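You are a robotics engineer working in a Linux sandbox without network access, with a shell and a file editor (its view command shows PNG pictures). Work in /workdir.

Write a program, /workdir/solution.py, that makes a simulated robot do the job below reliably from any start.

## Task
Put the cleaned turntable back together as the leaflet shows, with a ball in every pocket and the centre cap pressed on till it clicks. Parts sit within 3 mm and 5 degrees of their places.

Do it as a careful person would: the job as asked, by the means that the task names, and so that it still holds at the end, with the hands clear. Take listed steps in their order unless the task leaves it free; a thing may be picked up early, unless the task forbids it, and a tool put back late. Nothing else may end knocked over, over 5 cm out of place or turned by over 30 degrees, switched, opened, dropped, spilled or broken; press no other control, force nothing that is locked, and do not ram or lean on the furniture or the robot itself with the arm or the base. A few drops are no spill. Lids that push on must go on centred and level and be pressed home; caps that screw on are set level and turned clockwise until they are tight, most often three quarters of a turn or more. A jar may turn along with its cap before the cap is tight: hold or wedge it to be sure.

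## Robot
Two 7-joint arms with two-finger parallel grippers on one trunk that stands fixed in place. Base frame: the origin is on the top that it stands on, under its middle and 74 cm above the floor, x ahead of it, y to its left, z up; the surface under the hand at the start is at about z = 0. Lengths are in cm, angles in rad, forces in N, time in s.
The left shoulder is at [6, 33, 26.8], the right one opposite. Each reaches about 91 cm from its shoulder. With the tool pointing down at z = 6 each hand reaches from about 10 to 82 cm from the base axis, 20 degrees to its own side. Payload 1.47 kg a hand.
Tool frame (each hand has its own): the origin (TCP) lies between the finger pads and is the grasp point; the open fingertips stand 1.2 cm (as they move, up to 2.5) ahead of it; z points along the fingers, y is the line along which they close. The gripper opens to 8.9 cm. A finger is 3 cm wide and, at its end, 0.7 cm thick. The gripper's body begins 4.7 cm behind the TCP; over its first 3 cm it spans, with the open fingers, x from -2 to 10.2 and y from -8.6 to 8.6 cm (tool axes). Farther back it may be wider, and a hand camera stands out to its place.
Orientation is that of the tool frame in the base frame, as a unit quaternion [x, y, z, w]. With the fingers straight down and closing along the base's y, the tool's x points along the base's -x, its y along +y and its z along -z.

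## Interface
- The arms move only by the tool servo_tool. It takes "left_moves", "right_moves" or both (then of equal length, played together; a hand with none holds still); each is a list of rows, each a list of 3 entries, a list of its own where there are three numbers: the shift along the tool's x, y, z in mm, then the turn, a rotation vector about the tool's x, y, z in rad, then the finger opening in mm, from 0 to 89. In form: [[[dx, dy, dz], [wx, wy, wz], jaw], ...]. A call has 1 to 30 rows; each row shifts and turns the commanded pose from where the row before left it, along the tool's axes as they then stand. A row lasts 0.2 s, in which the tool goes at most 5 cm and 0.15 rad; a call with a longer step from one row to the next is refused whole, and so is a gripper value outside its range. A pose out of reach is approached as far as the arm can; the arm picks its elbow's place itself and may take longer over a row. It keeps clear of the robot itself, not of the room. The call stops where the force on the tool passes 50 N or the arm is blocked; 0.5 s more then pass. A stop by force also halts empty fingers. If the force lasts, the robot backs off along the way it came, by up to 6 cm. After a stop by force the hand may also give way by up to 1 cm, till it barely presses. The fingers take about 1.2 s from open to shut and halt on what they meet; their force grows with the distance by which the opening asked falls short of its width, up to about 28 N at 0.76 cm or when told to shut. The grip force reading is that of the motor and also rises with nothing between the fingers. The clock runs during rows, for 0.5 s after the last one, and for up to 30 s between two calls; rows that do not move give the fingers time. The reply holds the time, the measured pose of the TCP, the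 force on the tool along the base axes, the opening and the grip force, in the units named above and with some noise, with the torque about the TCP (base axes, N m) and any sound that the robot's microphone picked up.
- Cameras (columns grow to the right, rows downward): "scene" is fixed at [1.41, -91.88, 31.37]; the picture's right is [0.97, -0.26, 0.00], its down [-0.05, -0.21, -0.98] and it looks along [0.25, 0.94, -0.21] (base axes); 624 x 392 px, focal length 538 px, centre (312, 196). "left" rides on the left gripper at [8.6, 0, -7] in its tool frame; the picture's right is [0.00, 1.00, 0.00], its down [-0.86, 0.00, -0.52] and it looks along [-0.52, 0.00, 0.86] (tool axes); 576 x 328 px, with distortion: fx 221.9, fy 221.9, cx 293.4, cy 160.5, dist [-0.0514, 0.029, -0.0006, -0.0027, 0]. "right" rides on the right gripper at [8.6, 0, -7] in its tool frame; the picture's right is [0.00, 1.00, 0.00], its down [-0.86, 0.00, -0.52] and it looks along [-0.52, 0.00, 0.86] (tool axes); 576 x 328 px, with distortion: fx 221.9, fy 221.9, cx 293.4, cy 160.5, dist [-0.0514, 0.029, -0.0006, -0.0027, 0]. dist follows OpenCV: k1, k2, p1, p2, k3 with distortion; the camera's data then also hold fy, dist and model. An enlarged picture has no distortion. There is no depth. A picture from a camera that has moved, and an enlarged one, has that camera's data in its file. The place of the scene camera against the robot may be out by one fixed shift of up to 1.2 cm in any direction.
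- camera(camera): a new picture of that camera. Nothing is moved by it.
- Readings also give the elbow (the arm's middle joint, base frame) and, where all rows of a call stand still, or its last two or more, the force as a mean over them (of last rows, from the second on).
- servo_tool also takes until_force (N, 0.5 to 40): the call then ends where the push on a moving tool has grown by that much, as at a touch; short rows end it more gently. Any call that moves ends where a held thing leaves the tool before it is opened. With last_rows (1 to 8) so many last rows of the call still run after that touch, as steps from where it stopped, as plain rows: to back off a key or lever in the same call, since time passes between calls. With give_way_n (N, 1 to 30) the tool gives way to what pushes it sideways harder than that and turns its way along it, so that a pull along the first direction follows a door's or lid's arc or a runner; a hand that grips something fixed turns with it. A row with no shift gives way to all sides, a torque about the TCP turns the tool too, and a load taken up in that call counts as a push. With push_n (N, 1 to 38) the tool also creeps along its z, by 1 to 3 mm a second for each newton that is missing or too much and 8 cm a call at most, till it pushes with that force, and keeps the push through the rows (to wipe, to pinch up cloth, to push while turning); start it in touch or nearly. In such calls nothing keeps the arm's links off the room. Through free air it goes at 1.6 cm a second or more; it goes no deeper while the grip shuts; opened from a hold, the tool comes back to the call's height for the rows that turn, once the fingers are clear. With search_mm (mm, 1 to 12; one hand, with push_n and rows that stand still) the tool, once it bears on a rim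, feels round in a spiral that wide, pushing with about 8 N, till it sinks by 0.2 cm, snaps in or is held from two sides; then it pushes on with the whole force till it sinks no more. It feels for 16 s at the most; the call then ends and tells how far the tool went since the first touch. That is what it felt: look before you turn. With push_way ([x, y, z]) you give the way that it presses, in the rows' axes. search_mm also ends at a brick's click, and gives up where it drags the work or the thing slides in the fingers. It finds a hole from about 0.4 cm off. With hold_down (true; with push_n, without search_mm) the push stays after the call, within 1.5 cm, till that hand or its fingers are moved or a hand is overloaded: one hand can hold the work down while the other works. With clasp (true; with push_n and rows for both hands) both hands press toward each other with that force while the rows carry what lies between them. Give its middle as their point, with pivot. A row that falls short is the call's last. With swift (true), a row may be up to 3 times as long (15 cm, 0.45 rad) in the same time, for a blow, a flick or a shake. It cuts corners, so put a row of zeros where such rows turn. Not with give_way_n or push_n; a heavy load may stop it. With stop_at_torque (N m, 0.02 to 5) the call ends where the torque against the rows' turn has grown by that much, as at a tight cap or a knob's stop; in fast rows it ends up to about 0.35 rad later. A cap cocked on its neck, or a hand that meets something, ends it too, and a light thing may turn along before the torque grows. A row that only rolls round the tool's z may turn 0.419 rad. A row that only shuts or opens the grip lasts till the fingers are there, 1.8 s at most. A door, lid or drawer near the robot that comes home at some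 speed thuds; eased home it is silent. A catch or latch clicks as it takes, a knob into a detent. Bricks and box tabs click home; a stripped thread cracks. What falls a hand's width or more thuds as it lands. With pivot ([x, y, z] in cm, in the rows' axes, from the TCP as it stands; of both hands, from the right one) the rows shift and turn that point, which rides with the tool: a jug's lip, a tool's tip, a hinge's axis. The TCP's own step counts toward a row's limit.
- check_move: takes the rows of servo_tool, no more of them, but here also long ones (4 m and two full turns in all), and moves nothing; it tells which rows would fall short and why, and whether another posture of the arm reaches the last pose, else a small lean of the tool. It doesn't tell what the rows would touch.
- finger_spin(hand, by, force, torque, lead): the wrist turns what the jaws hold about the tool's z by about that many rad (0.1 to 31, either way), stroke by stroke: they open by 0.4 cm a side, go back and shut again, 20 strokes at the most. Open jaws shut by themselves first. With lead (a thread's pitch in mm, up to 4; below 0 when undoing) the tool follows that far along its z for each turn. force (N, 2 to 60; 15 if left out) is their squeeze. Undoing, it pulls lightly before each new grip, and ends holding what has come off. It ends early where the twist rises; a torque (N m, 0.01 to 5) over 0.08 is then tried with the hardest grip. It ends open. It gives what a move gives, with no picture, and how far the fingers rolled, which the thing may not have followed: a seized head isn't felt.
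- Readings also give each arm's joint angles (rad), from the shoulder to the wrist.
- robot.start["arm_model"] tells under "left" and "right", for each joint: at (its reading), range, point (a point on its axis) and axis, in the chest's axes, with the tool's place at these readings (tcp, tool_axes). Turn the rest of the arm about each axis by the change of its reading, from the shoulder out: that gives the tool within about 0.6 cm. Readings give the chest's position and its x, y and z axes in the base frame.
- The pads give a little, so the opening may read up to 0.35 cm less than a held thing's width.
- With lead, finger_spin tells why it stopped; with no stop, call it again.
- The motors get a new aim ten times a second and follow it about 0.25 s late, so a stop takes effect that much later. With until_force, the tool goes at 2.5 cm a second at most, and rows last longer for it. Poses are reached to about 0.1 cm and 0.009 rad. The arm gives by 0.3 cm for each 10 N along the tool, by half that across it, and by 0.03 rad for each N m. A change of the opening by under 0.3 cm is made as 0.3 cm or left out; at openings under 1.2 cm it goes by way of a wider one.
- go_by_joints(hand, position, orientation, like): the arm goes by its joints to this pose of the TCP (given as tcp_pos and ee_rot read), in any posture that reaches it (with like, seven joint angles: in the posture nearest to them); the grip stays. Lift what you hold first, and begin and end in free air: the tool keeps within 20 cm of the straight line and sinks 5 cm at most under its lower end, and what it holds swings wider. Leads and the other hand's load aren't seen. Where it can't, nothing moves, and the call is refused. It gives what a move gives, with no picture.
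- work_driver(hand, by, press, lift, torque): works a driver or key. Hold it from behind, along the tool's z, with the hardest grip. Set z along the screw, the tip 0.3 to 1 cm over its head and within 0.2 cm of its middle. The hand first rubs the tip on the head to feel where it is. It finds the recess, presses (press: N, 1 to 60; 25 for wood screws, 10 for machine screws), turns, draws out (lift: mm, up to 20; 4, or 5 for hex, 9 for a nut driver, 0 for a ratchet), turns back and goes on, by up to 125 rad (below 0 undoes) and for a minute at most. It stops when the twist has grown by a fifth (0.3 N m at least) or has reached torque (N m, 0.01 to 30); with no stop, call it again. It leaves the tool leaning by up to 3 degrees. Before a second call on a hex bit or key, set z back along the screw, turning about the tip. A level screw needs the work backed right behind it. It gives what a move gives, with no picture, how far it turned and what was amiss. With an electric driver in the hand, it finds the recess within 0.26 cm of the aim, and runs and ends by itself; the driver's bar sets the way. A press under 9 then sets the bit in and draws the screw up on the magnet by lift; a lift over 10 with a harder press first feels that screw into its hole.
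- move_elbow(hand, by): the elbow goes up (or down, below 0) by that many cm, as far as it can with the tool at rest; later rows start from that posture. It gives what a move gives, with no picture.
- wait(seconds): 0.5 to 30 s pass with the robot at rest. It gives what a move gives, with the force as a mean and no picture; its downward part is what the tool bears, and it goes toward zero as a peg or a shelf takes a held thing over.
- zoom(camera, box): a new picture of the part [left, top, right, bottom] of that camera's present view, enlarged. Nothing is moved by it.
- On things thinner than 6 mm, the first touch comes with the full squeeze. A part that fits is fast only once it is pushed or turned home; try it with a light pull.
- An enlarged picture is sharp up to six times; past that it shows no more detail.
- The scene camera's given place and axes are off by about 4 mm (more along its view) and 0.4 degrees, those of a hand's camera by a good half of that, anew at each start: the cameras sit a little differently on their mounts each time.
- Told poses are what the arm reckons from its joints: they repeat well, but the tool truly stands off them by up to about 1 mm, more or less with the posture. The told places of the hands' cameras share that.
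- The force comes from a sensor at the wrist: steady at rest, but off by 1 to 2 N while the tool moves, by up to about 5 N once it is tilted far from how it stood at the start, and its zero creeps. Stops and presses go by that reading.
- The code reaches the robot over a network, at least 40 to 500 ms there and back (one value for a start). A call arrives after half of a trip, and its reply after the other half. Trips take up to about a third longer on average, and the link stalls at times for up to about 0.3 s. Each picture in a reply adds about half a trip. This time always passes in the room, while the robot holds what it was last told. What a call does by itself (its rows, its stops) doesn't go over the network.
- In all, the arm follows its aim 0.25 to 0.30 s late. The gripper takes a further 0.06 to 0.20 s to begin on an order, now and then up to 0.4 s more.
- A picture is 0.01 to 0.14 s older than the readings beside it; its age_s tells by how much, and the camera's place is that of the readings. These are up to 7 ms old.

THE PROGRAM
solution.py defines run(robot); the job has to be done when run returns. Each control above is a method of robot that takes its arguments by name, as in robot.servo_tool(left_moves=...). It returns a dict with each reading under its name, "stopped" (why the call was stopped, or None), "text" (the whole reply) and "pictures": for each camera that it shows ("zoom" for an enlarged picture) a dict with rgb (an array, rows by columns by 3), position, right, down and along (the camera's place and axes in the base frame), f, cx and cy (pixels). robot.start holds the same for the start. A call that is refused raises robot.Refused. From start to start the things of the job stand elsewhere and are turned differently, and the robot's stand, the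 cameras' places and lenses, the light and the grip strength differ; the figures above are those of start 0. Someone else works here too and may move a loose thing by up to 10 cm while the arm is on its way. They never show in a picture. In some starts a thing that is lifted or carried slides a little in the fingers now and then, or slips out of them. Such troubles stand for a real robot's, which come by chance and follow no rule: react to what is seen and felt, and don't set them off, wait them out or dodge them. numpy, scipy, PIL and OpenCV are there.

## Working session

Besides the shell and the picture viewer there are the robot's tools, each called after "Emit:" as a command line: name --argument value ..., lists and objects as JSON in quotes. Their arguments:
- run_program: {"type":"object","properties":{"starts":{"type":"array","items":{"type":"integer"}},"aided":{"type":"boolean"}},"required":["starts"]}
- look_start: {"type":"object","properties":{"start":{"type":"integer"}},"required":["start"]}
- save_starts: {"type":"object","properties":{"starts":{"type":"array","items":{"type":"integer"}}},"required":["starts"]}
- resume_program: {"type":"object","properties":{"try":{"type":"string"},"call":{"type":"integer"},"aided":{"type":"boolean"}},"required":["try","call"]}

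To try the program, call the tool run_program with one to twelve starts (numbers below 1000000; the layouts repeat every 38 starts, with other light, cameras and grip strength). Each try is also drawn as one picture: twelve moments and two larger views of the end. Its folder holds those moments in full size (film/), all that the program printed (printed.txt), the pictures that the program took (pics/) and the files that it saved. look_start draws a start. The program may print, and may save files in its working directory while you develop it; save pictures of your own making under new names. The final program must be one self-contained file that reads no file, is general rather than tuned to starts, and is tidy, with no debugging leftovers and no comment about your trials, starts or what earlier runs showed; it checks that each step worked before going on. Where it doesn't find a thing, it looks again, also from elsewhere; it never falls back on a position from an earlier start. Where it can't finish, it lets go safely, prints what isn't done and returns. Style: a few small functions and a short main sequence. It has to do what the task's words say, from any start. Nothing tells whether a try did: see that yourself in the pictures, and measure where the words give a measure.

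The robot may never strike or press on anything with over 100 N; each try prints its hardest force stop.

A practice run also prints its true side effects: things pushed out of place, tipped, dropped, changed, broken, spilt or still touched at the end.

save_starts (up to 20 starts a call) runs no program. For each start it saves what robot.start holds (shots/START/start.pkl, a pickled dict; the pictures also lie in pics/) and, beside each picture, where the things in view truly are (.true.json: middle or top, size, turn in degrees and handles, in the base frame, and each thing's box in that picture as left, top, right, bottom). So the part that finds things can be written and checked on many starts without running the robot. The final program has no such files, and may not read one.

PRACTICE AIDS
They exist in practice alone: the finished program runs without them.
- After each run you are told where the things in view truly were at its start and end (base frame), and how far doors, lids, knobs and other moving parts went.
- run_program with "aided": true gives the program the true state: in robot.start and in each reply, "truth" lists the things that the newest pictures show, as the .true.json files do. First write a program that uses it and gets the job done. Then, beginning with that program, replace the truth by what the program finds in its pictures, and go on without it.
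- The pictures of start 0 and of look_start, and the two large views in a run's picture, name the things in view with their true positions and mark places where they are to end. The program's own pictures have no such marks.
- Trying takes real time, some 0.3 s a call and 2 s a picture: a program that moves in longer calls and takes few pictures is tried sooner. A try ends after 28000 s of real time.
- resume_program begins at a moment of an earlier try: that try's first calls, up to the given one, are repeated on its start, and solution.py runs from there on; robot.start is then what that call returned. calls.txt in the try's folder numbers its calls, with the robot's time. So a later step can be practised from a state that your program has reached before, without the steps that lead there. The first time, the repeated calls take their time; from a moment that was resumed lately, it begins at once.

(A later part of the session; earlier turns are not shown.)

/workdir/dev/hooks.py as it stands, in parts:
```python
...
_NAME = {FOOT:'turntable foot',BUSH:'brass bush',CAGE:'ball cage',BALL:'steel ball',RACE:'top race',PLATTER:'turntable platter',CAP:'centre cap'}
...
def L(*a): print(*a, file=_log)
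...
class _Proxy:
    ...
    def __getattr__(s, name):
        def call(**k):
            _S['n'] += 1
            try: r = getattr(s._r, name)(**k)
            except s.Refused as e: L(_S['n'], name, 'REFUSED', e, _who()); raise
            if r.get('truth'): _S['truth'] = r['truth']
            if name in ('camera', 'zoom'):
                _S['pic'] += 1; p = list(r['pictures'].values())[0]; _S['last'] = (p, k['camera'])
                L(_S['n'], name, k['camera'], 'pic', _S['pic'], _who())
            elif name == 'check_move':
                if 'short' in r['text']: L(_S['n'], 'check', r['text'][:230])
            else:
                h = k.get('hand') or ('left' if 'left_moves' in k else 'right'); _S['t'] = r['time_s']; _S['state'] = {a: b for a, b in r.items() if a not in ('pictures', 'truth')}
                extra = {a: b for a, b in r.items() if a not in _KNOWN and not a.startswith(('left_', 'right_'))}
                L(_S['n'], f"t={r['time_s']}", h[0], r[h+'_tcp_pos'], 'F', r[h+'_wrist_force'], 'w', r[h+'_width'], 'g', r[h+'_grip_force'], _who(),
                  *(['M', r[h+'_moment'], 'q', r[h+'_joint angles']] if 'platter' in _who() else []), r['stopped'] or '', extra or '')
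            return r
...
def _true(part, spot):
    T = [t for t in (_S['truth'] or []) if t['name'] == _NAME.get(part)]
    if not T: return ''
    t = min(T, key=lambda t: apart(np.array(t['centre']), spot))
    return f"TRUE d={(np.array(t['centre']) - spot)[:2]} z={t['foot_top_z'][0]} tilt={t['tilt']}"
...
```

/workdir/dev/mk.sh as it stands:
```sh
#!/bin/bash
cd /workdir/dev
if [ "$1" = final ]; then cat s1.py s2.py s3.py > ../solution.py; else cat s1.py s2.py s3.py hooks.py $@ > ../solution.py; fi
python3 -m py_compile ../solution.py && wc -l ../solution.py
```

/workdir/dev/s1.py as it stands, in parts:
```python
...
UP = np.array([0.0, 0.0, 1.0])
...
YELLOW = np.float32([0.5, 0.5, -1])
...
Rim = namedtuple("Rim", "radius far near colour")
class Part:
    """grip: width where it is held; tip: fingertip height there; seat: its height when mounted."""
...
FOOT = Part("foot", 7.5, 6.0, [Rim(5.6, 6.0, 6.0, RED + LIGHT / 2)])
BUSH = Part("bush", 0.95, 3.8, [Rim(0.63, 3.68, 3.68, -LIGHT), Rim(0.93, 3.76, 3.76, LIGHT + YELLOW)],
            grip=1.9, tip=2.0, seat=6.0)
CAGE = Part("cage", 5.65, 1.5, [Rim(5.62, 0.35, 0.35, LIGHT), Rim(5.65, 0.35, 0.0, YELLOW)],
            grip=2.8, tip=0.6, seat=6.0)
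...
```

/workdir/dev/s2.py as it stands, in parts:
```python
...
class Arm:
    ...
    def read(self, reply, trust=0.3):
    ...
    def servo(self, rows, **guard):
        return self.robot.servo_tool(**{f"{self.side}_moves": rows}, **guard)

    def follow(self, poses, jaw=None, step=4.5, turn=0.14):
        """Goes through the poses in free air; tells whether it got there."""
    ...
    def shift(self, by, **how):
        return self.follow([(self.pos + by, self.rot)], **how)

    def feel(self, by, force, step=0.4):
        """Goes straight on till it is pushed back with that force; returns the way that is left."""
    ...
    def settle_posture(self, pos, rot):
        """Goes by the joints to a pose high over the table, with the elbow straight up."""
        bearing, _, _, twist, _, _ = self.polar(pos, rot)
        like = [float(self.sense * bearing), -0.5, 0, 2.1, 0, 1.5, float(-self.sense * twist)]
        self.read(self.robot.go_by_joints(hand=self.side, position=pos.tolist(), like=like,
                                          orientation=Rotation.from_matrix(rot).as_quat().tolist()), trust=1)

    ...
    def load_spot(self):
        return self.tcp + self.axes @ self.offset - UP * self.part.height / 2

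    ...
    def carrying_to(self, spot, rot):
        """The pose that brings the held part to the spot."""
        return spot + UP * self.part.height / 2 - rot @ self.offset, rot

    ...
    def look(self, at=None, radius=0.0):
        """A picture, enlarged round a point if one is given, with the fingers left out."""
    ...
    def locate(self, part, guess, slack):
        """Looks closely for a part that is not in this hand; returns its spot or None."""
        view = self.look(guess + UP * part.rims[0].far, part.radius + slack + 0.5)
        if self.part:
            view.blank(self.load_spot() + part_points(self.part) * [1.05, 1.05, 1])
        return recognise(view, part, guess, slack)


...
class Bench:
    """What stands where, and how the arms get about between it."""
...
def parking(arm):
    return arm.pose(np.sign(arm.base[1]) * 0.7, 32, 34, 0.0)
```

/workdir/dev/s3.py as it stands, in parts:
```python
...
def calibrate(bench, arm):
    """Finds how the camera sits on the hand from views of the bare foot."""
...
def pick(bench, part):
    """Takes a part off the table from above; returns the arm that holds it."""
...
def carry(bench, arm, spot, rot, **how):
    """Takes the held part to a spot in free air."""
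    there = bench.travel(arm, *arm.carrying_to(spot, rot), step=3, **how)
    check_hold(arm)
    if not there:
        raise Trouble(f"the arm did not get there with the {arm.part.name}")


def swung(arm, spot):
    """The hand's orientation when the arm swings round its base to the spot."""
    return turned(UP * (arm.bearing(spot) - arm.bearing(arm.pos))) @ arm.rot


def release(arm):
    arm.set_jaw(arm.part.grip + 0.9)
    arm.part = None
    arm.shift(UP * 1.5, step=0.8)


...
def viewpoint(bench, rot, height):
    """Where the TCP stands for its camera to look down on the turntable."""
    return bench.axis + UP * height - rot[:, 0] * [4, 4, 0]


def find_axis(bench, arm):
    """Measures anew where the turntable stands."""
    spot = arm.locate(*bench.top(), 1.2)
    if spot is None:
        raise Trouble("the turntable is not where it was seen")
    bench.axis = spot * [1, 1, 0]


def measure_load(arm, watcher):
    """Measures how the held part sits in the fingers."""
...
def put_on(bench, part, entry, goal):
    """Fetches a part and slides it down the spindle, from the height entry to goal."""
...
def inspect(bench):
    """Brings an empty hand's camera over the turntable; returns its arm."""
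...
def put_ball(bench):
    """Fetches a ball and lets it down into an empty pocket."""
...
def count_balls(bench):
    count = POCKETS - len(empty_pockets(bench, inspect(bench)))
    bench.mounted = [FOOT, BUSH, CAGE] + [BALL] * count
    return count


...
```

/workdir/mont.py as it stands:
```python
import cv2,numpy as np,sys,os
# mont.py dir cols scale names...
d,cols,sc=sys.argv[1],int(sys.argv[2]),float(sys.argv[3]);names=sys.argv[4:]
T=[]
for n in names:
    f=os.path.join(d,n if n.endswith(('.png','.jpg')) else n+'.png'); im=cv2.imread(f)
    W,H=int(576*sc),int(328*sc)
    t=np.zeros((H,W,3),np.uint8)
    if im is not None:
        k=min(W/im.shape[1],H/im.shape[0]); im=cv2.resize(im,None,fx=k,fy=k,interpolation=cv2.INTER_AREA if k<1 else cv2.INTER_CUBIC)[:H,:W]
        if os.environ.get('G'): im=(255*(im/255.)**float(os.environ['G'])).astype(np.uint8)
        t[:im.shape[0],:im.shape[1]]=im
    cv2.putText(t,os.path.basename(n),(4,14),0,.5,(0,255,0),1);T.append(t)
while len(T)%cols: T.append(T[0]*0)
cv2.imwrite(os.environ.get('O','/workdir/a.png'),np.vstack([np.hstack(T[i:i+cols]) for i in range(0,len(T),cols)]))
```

View /workdir/a.png

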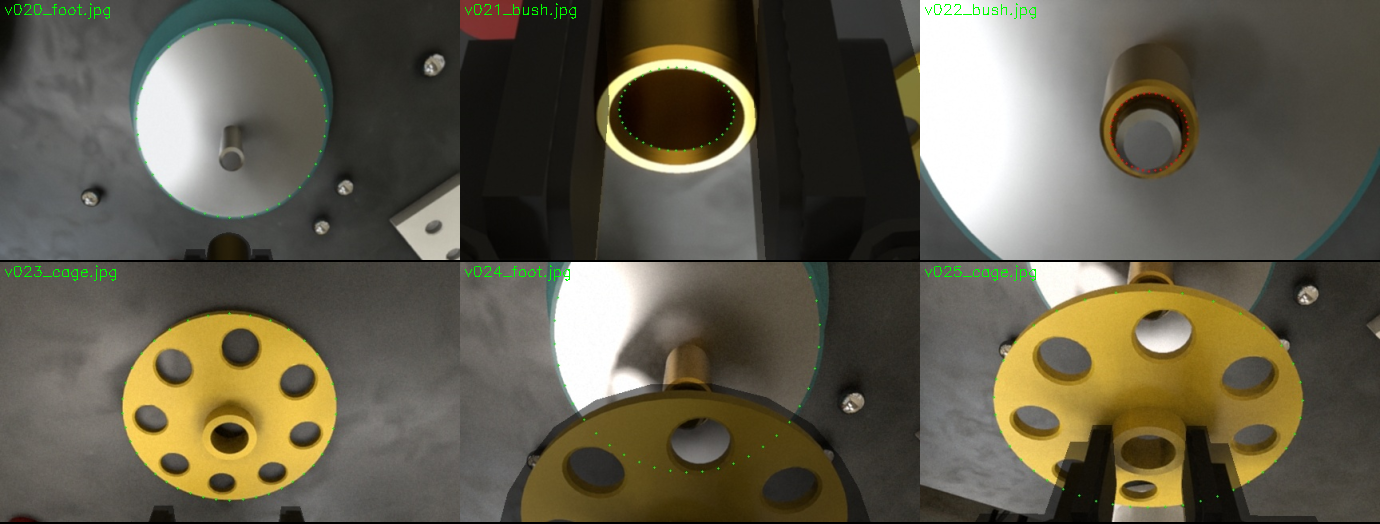

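```bash
cd /workdir/dev && python3 - <<'EOF'
s=open('hooks.py').read()
s=s.replace("not a.startswith(('left_', 'right_'))","not a.startswith(('left', 'right'))").replace("r['stopped'] or ''","(r['stopped'] or '').replace('the force on the tool changed by as much as was asked','TOUCH').split('; the commanded')[0]")
open('hooks.py','w').write(s)
EOF
cat > quick.py <<'EOF'

def _quick(robot, sides=('left','right')):
    """bench from the truth, without a survey"""
    warnings.simplefilter("ignore", RuntimeWarning)
    bench = Bench(robot)
    for arm in bench.arms: arm.shift(UP * (36 - arm.pos[2]))
    T = list(robot.start['truth'])
    for arm in sorted(bench.arms, key=lambda arm: -arm.pos[1] * np.sign(arm.base[1])):
        arm.settle_posture(*parking(arm)); arm.parked = True
    for t in T:
        c = np.array(t['centre']) * [1, 1, 0]
        for part, name in _NAME.items():
            if name == t['name']:
                if part is FOOT: bench.axis = c
                else: bench.loose.append((part, c))
        if t['name'] == 'leaflet':
            g = bench.grid; bench.clutter = np.where((abs(g[..., 1] - c[1]) < 22) & (g[..., 0] > c[0] - 10.3), np.minimum(27, 1.5 + 1.4 * (g[..., 0] - c[0] + 10.3)), 0)
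    for arm in bench.arms:
        if arm.side in sides: calibrate(bench, arm)
    bench.arms.sort(key=lambda a: a.side not in sides)
    for arm in bench.arms:
        if arm.side not in sides: arm.strain = lambda *a: 99
    return bench
EOF
cat > x1.py <<'EOF'

SPINDLE = Part("spindle", 0.6, 0.1, [Rim(0.57, 0, 0, -YELLOW)], seat=10.45)
def _run(robot):
    bench = _quick(robot, ['right'])
    put_on(bench, BUSH, 10.6, 6.0); bench.mounted.append(BUSH)
    arm = inspect(bench); find_axis(bench, arm); arm.locate(SPINDLE, bench.axis + UP * 10.45, 1)
    arm = pick(bench, CAGE); rot = swung(arm, bench.axis)
    carry(bench, arm, viewpoint(bench, rot, 12.6), rot); find_axis(bench, arm); A = bench.axis
    carry(bench, arm, A + UP * 12 - rot[:, 0] * [6.5, 6.5, 0], rot); arm.locate(SPINDLE, A + UP * 10.45, 1); measure_load(arm, arm)
    arm.follow([arm.carrying_to(A + UP * 12, rot)], step=2)
    X, Y = rot[:, 0] * [1, 1, 0], rot[:, 1]
    for off in (0 * X, .1 * X, -.1 * X, .1 * Y, -.18 * Y, .18 * X):
        arm.follow([arm.carrying_to(A + off + UP * 10.1, rot)], step=.5); f0 = arm.force; out = []
        for i in range(9):
            arm.pos = arm.pos - UP * .15; arm.read(arm.servo([[list(map(float, rot.T @ -UP * 1.5)), [0, 0, 0], 0]]), trust=0)
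            d = arm.load_spot() - A; f = arm.force - f0
            out.append(f'z{d[2]:.2f}({d@X:.2f},{d@Y:.2f}) F({f@X:.1f},{f@Y:.1f},{f[2]:.1f})')
            if f[2] > 6: break
        L('   OFF', round(off @ X, 2), round(off @ Y, 2), ' '.join(out[1::2] + out[-1:]))
        arm.follow([arm.carrying_to(A + off + UP * 10.2, rot)], step=.2); arm.look(A + UP * 10, 7); L('   AFTER', _true(CAGE, A), _true(BUSH, A))
    arm.follow([arm.carrying_to(A + UP * 10.2, rot)], step=.2)
    arm.feel(-UP * .8, 3, step=.08); release(arm); arm.look(); L('   DROPPED', _true(CAGE, A))
    bench.mounted.append(CAGE); arm = inspect(bench); arm.locate(SPINDLE, A + UP * 10.45, 1)
    for _ in range(3): put_ball(bench); count_balls(bench)
EOF
./mk.sh quick.py x1.py
```

```text
1037 ../solution.py
```

Emit:
run_program --starts '[0,2,9]' --aided true

```text
start 0: the program ran to its end; ended at 48 s after 24 calls; force stops 0; side effects: tt bush is still touched; picture: runs/012_start0/film.png
truly, at the start (base frame, cm): brass bush middle [13.5, -14.4, 1.9], turned -151.0 degrees; ball cage middle [25.7, -36.4, 0.7], turned 119.0 degrees; steel ball middle [36.5, -23.6, 0.8], turned -98.0 degrees; steel ball middle [50.3, -30.9, 0.8], turned -175.0 degrees; steel ball middle [45.9, -20.1, 0.8], turned 18.0 degrees; steel ball middle [49.2, -6.8, 0.8], turned 15.0 degrees; steel ball middle [49.1, -25.2, 0.8], turned 95.0 degrees; steel ball middle [32.8, -25.4, 0.8], turned -85.0 degrees; steel ball middle [48.7, -16.3, 0.8], turned -133.0 degrees; steel ball middle [20.5, -9.4, 0.8], turned 110.0 degrees; top race middle [43.7, 5.3, 0.9], turned -107.0 degrees; turntable platter middle [22.9, 10.5, 1.5], turned 14.0 degrees; centre cap middle [19.0, -19.9, 0.6],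 turned 165.0 degrees; ball holder middle [42.1, -38.5, 0.7], turned -90.0 degrees; leaflet middle [63.5, -13.0, 13.3], turned -90.0 degrees; turntable foot middle [33.6, -13.0, 5.3], turned -90.0 degrees
truly, at the end (base frame, cm): brass bush middle [30.5, -15.2, 14.4], turned 175.0 degrees; ball cage middle [25.7, -36.4, 0.7], turned 119.0 degrees; steel ball middle [36.5, -23.6, 0.8], turned -98.0 degrees; steel ball middle [50.3, -30.9, 0.8], turned -175.0 degrees; steel ball middle [45.9, -20.1, 0.8], turned 18.0 degrees; steel ball middle [49.2, -6.8, 0.8], turned 15.0 degrees; steel ball middle [49.1, -25.2, 0.8], turned 95.0 degrees; steel ball middle [32.8, -25.4, 0.8], turned -85.0 degrees; steel ball middle [48.7, -16.3, 0.8], turned -133.0 degrees; steel ball middle [20.5, -9.4, 0.8], turned 110.0 degrees; top race middle [43.7, 5.3, 0.9], turned -107.0 degrees; turntable platter middle [22.9, 10.5, 1.5], turned 14.0 degrees; centre cap middle [19.0, -19.9, 0.6], turned 165.0 degrees; turntable foot middle [33.6, -13.0, 5.3], turned -90.0 degrees; heart topper middle [36.8, 53.3, 5.4], turned -90.0 degrees; cake candle middle [31.6, 53.3, 5.0], turned -90.0 degrees
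le "solution.py", line 1018, in _run
    put_on(bench, BUSH, 10.6, 6.0); bench.mounted.append(BUSH)
    ~~~~~~^^^^^^^^^^^^^^^^^^^^^^^^
  File "solution.py", line 719, in put_on
    measure_load(arm, arm)
    ~~~~~~~~~~~~^^^^^^^^^^
  File "solution.py", line 695, in measure_load
    raise Trouble(f"the {part.name} is not seen in the fingers")
<run_path>.Trouble: the bush is not seen in the fingers

start 2: the program ran to its end; ended at 152 s after 114 calls; force stops 0; side effects: tt ball0 is still touched; picture: runs/012_start2/film.png
truly, at the start (base frame, cm): brass bush middle [40.1, 19.2, 1.9], turned -141.0 degrees; ball cage middle [19.6, -20.7, 0.7], turned 179.0 degrees; steel ball middle [52.8, -26.1, 0.8], turned -116.0 degrees; steel ball middle [41.5, 1.1, 0.8], turned -93.0 degrees; steel ball middle [59.3, -16.5, 0.8], turned 28.0 degrees; steel ball middle [41.5, -26.8, 0.8], turned 66.0 degrees; steel ball middle [10.8, 6.6, 0.8], turned -133.0 degrees; steel ball middle [38.8, 6.6, 0.8], turned 22.0 degrees; steel ball middle [45.8, -15.8, 0.8], turned 6.0 degrees; steel ball middle [58.3, -20.4, 0.8], turned 160.0 degrees; top race middle [37.0, 27.8, 0.9], turned -95.0 degrees; turntable platter middle [32.6, 49.4, 1.5], turned 16.0 degrees; centre cap middle [27.6, -9.4, 0.6], turned 85.0 degrees; turntable foot middle [28.6, 12.0, 5.3], turned -90.0 degrees; leaflet middle [57.4, 12.2, 13.3], turned -88.0 degrees; ball holder middle [37.1, -13.5, 0.7], turned -90.0 degrees
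truly, at the end (base frame, cm): brass bush middle [28.6, 12.0, 7.9], turned -135.0 degrees; ball cage middle [28.6, 12.1, 10.3], turned -162.0 degrees; steel ball middle [26.7, 8.5, 15.9], turned -61.0 degrees; steel ball middle [41.5, 1.1, 0.8], turned -93.0 degrees; steel ball middle [59.3, -16.5, 0.8], turned 28.0 degrees; steel ball middle [41.5, -26.8, 0.8], turned 66.0 degrees; steel ball middle [10.8, 6.6, 0.8], turned -133.0 degrees; steel ball middle [38.8, 6.6, 0.8], turned 22.0 degrees; steel ball middle [45.8, -15.8, 0.8], turned 6.0 degrees; steel ball middle [58.3, -20.4, 0.8], turned 160.0 degrees; top race middle [37.0, 27.8, 0.9], turned -95.0 degrees; turntable platter middle [32.6, 49.4, 1.5], turned 16.0 degrees; centre cap middle [27.6, -9.4, 0.6], turned 85.0 degrees; turntable foot middle [28.6, 12.0, 5.3], turned -90.0 degrees; ball holder middle [37.1, -13.5, 0.7], turned -90.0 degrees; leaflet middle [57.4, 12.2, 13.3], turned -88.0 degrees
ools.product(empty_pockets(bench, arm), (0, np.pi), (0, 0.2)):
                                              ~~~~~~~~~~~~~^^^^^^^^^^^^
  File "solution.py", line 746, in empty_pockets
    find_axis(bench, arm)
    ~~~~~~~~~^^^^^^^^^^^^
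  File "solution.py", line 686, in find_axis
    raise Trouble("the turntable is not where it was seen")
<run_path>.Trouble: the turntable is not where it was seen

start 9: the program ran to its end; ended at 67 s after 44 calls; force stops 0; side effects: tt cage is still touched; picture: runs/012_start9/film.png
truly, at the start (base frame, cm): brass bush middle [34.2, -6.1, 1.9], turned -129.0 degrees; ball cage middle [10.1, -16.9, 0.7], turned 84.0 degrees; steel ball middle [27.6, -8.9, 0.8], turned 100.0 degrees; steel ball middle [45.0, -1.9, 0.8], turned 149.0 degrees; steel ball middle [17.2, 9.0, 0.8], turned 75.0 degrees; steel ball middle [31.3, -31.0, 0.8], turned -178.0 degrees; steel ball middle [45.0, 3.8, 0.8], turned -34.0 degrees; steel ball middle [61.2, -19.4, 0.8], turned 77.0 degrees; steel ball middle [21.8, -25.8, 0.8], turned 10.0 degrees; steel ball middle [49.8, -8.4, 0.8], turned -101.0 degrees; top race middle [41.9, 22.1, 0.9], turned -93.0 degrees; turntable platter middle [42.0, 42.9, 1.5], turned 100.0 degrees; centre cap middle [11.7, 4.9, 0.6], turned -25.0 degrees; turntable foot middle [33.6, 7.0, 5.3], turned -90.0 degrees; ball holder middle [42.1, -18.5, 0.7], turned -90.0 degrees; leaflet middle [63.5, 7.0, 13.3], turned -90.0 degrees
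truly, at the end (base frame, cm): brass bush middle [33.6, 7.0, 7.9], turned -118.0 degrees; ball cage middle [30.1, 2.3, 12.8], turned 64.0 degrees; steel ball middle [27.6, -8.9, 0.8], turned 100.0 degrees; steel ball middle [45.0, -1.9, 0.8], turned 149.0 degrees; steel ball middle [17.2, 9.0, 0.8], turned 75.0 degrees; steel ball middle [31.3, -31.0, 0.8], turned -178.0 degrees; steel ball middle [45.0, 3.8, 0.8], turned -34.0 degrees; steel ball middle [61.2, -19.4, 0.8], turned 77.0 degrees; steel ball middle [21.8, -25.8, 0.8], turned 10.0 degrees; steel ball middle [49.8, -8.4, 0.8], turned -101.0 degrees; top race middle [41.9, 22.1, 0.9], turned -93.0 degrees; turntable platter middle [42.0, 42.9, 1.5], turned 100.0 degrees; centre cap middle [11.7, 4.9, 0.6], turned -25.0 degrees; turntable foot middle [33.6, 7.0, 5.3], turned -90.0 degrees; ball holder middle [42.1, -18.5, 0.7], turned -90.0 degrees; heart topper middle [36.8, 73.3, 5.4], turned -90.0 degrees
 - rot[:, 0] * [6.5, 6.5, 0], rot); arm.locate(SPINDLE, A + UP * 10.45, 1); measure_load(arm, arm)
                                                                                                             ~~~~~~~~~~~~^^^^^^^^^^
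  File "solution.py", line 695, in measure_load
    raise Trouble(f"the {part.name} is not seen in the fingers")
<run_path>.Trouble: the cage is not seen in the fingers
```

```bash
cd /workdir; for s in 0 2 9; do echo S$s; grep -E "SEE|MISS|OFF|AFTER|DROP|FIX|TOUCH" runs/012_start$s/log.txt | tail -n +6 | cut -c1-260; done; python3 mont.py runs 4 0.75 $(cd runs; ls 012_start0/v*.jpg | tail -1;  ls 012_start9/v*.jpg | tail -5; ls 012_start2/v*.jpg | tail -10)
```

```text
S0
   FIX [ 0.01  0.14 -0.13] [-0.09  0.45 -0.68]
   SEE bush [ 13.34 -14.35   0.  ] off [-0.16  0.05] dr=-0.007 q=0.92 s=0.68 TRUE d=[ 0.16 -0.05] z=0.0 tilt=0 z0 0.0
   SEE foot [ 33.35 -12.85   0.  ] off [-0.25  0.15] dr=0.013 q=1.00 s=0.65 TRUE d=[ 0.25 -0.15] z=0.0 tilt=0 z0 0.0
   MISS bush [ 30.27 -15.16  12.56] off [-0.17  0.06] dr=-0.027 q=0.87 s=0.31 TRUE d=[ 0.23 -0.04] z=12.5 tilt=0 z0 12.56
S2
   FIX [ 0.11 -0.11 -0.44] [ 0.37 -0.06  0.13]
   SEE bush [39.99 19.2   0.  ] off [-0.11  0.  ] dr=0.001 q=0.77 s=0.72 TRUE d=[ 0.11 -0.  ] z=0.0 tilt=0 z0 0.0
   SEE foot [28.49 12.06  0.  ] off [-0.11  0.06] dr=0.011 q=1.00 s=0.72 TRUE d=[ 0.11 -0.06] z=0.0 tilt=0 z0 0.0
   SEE bush [25.23  9.83 12.58] off [-0.    0.08] dr=0.086 q=1.00 s=0.36 TRUE d=[ 0.07 -0.03] z=12.4 tilt=0 z0 12.58
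   SEE foot [28.48 12.05  0.  ] off [-0.01 -0.01] dr=0.013 q=1.00 s=0.74 TRUE d=[ 0.12 -0.05] z=0.0 tilt=0 z0 0.0
   SEE spindle [28.48 12.03 10.45] off [ 0.01 -0.02] dr=0.031 q=0.92 s=0.75  z0 10.45
   SEE cage [ 19.42 -20.77   0.  ] off [-0.18 -0.07] dr=0.044 q=1.00 s=0.67 TRUE d=[0.18 0.07] z=0.0 tilt=0 z0 0.0
   SEE foot [28.46 12.01  0.  ] off [-0.02 -0.03] dr=0.014 q=1.00 s=0.61 TRUE d=[ 0.14 -0.01] z=0.0 tilt=0 z0 0.0
   SEE spindle [28.46 12.01 10.45] off [ 0.01 -0.01] dr=0.039 q=0.95 s=0.70  z0 10.45
   SEE cage [25.43  6.33 12.08] off [-0.13  0.02] dr=0.045 q=0.86 s=0.35 TRUE d=[0.17 0.07] z=12.0 tilt=0 z0 12.08
   OFF 0.0 0.0 z9.88(0.01,-0.02) F(-0.0,-0.2,-0.1) z9.55(-0.04,-0.01) F(-0.9,0.1,2.0) z9.55(-0.04,-0.01) F(-3.5,0.5,7.6) z9.55(-0.04,-0.01) F(-3.5,0.5,7.6)
   AFTER TRUE d=[0.14 0.09] z=10.2 tilt=0 TRUE d=[ 0.14 -0.01] z=6.6 tilt=0
   OFF 0.1 -0.0 z9.85(-0.01,-0.02) F(-0.2,-0.9,0.9) z9.59(-0.01,-0.03) F(-2.4,0.0,4.2) z9.58(-0.01,-0.03) F(-5.8,0.3,10.9) z9.58(-0.01,-0.03) F(-5.8,0.3,10.9)
   AFTER TRUE d=[0.14 0.19] z=10.0 tilt=0 TRUE d=[0.14 0.09] z=6.5 tilt=0
   OFF -0.1 0.0 z9.86(-0.03,-0.03) F(0.6,-0.3,0.2) z9.59(-0.03,-0.02) F(0.3,-0.3,1.1) z9.58(-0.01,-0.04) F(-2.6,-0.0,8.3) z9.58(-0.01,-0.04) F(-2.6,-0.0,8.3)
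   AFTER TRUE d=[0.14 0.09] z=10.2 tilt=0 TRUE d=[ 0.14 -0.01] z=6.6 tilt=0
   OFF -0.0 0.1 z9.88(-0.03,0.00) F(-1.8,-0.4,1.8) z9.58(-0.01,-0.01) F(-2.2,-0.5,1.9) z9.58(-0.00,-0.01) F(-5.4,-0.3,8.1) z9.58(-0.00,-0.01) F(-5.4,-0.3,8.1)
   AFTER TRUE d=[0.24 0.09] z=10.0 tilt=0 TRUE d=[ 0.14 -0.01] z=6.5 tilt=0
   OFF 0.0 -0.18 z9.85(-0.02,-0.05) F(0.4,-0.8,1.3) z9.57(-0.01,-0.03) F(-0.3,-1.0,1.7) z9.56(-0.01,-0.03) F(-3.0,-0.9,7.3) z9.56(-0.01,-0.03) F(-3.0,-0.9,7.3)
   AFTER TRUE d=[0.14 0.19] z=10.0 tilt=0 TRUE d=[0.14 0.09] z=6.5 tilt=0
   OFF 0.17 -0.0 z9.81(-0.02,-0.03) F(-0.8,-0.4,1.7) z9.57(0.00,-0.06) F(-2.3,-0.2,4.2) z9.57(0.00,-0.05) F(-3.6,-0.0,6.7)
   AFTER TRUE d=[0.14 0.19] z=9.9 tilt=1 TRUE d=[0.14 0.09] z=6.4 tilt=1
100 t=130.6 r [28.38, 11.61, 13.39] F [-1.7, -4.7, 0.6] w 2.73 g 28.5 feel stopped in row 4 (right hand): TOUCH {'stopped in row 4 (right hand)': "the force on the tool changed by as much as was asked; the commanded pose now lies on the row's line, as far alon
   DROPPED TRUE d=[0.14 0.09] z=9.5 tilt=1
   SEE spindle [28.44 11.97 10.45] off [-0.01 -0.05] dr=-0.103 q=1.00 s=0.63  z0 10.45
   SEE ball [ 52.64 -26.04   0.  ] off [-0.16  0.06] dr=-0.006 q=0.81 s=0.50 TRUE d=[ 0.16 -0.06] z=0.0 tilt=0 z0 0.0
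   MISS cage [28.58 12.24  6.  ] off [0.13 0.23] dr=-0.029 q=0.38 s=0.32 TRUE d=[ 0.02 -0.14] z=9.5 tilt=1 z0 6.0
S9
   FIX [-0.01  0.05  0.12] [ 0.11  0.14 -0.34]
   SEE bush [34.14 -6.03  0.  ] off [-0.06  0.07] dr=0.003 q=0.80 s=0.68 TRUE d=[ 0.06 -0.07] z=0.0 tilt=0 z0 0.0
   SEE foot [33.42  7.    0.  ] off [-0.18  0.  ] dr=-0.003 q=0.99 s=0.73 TRUE d=[ 0.18 -0.  ] z=0.0 tilt=0 z0 0.0
   SEE bush [32.17  3.28 12.66] off [-0.07  0.01] dr=-0.006 q=0.97 s=0.38 TRUE d=[ 0.13 -0.08] z=12.7 tilt=0 z0 12.66
   SEE foot [33.45  7.02  0.  ] off [0.03 0.02] dr=-0.000 q=1.00 s=0.73 TRUE d=[ 0.15 -0.02] z=0.0 tilt=0 z0 0.0
   SEE spindle [33.47  7.03 10.45] off [0.02 0.01] dr=0.039 q=0.91 s=0.73  z0 10.45
   SEE cage [ 10.06 -17.03   0.  ] off [-0.04 -0.13] dr=0.057 q=1.00 s=0.60 TRUE d=[0.04 0.13] z=0.0 tilt=0 z0 0.0
   SEE foot [33.44  7.03  0.  ] off [-0.01  0.01] dr=-0.015 q=1.00 s=0.57 TRUE d=[ 0.16 -0.03] z=0.0 tilt=0 z0 0.0
   SEE spindle [33.44  7.04 10.45] off [0.   0.02] dr=0.032 q=0.92 s=0.51  z0 10.45
   MISS cage [29.87  2.07 12.05] off [-0.18 -0.07] dr=0.103 q=0.84 s=0.19 TRUE d=[0.23 0.23] z=12.1 tilt=0 z0 12.05
```

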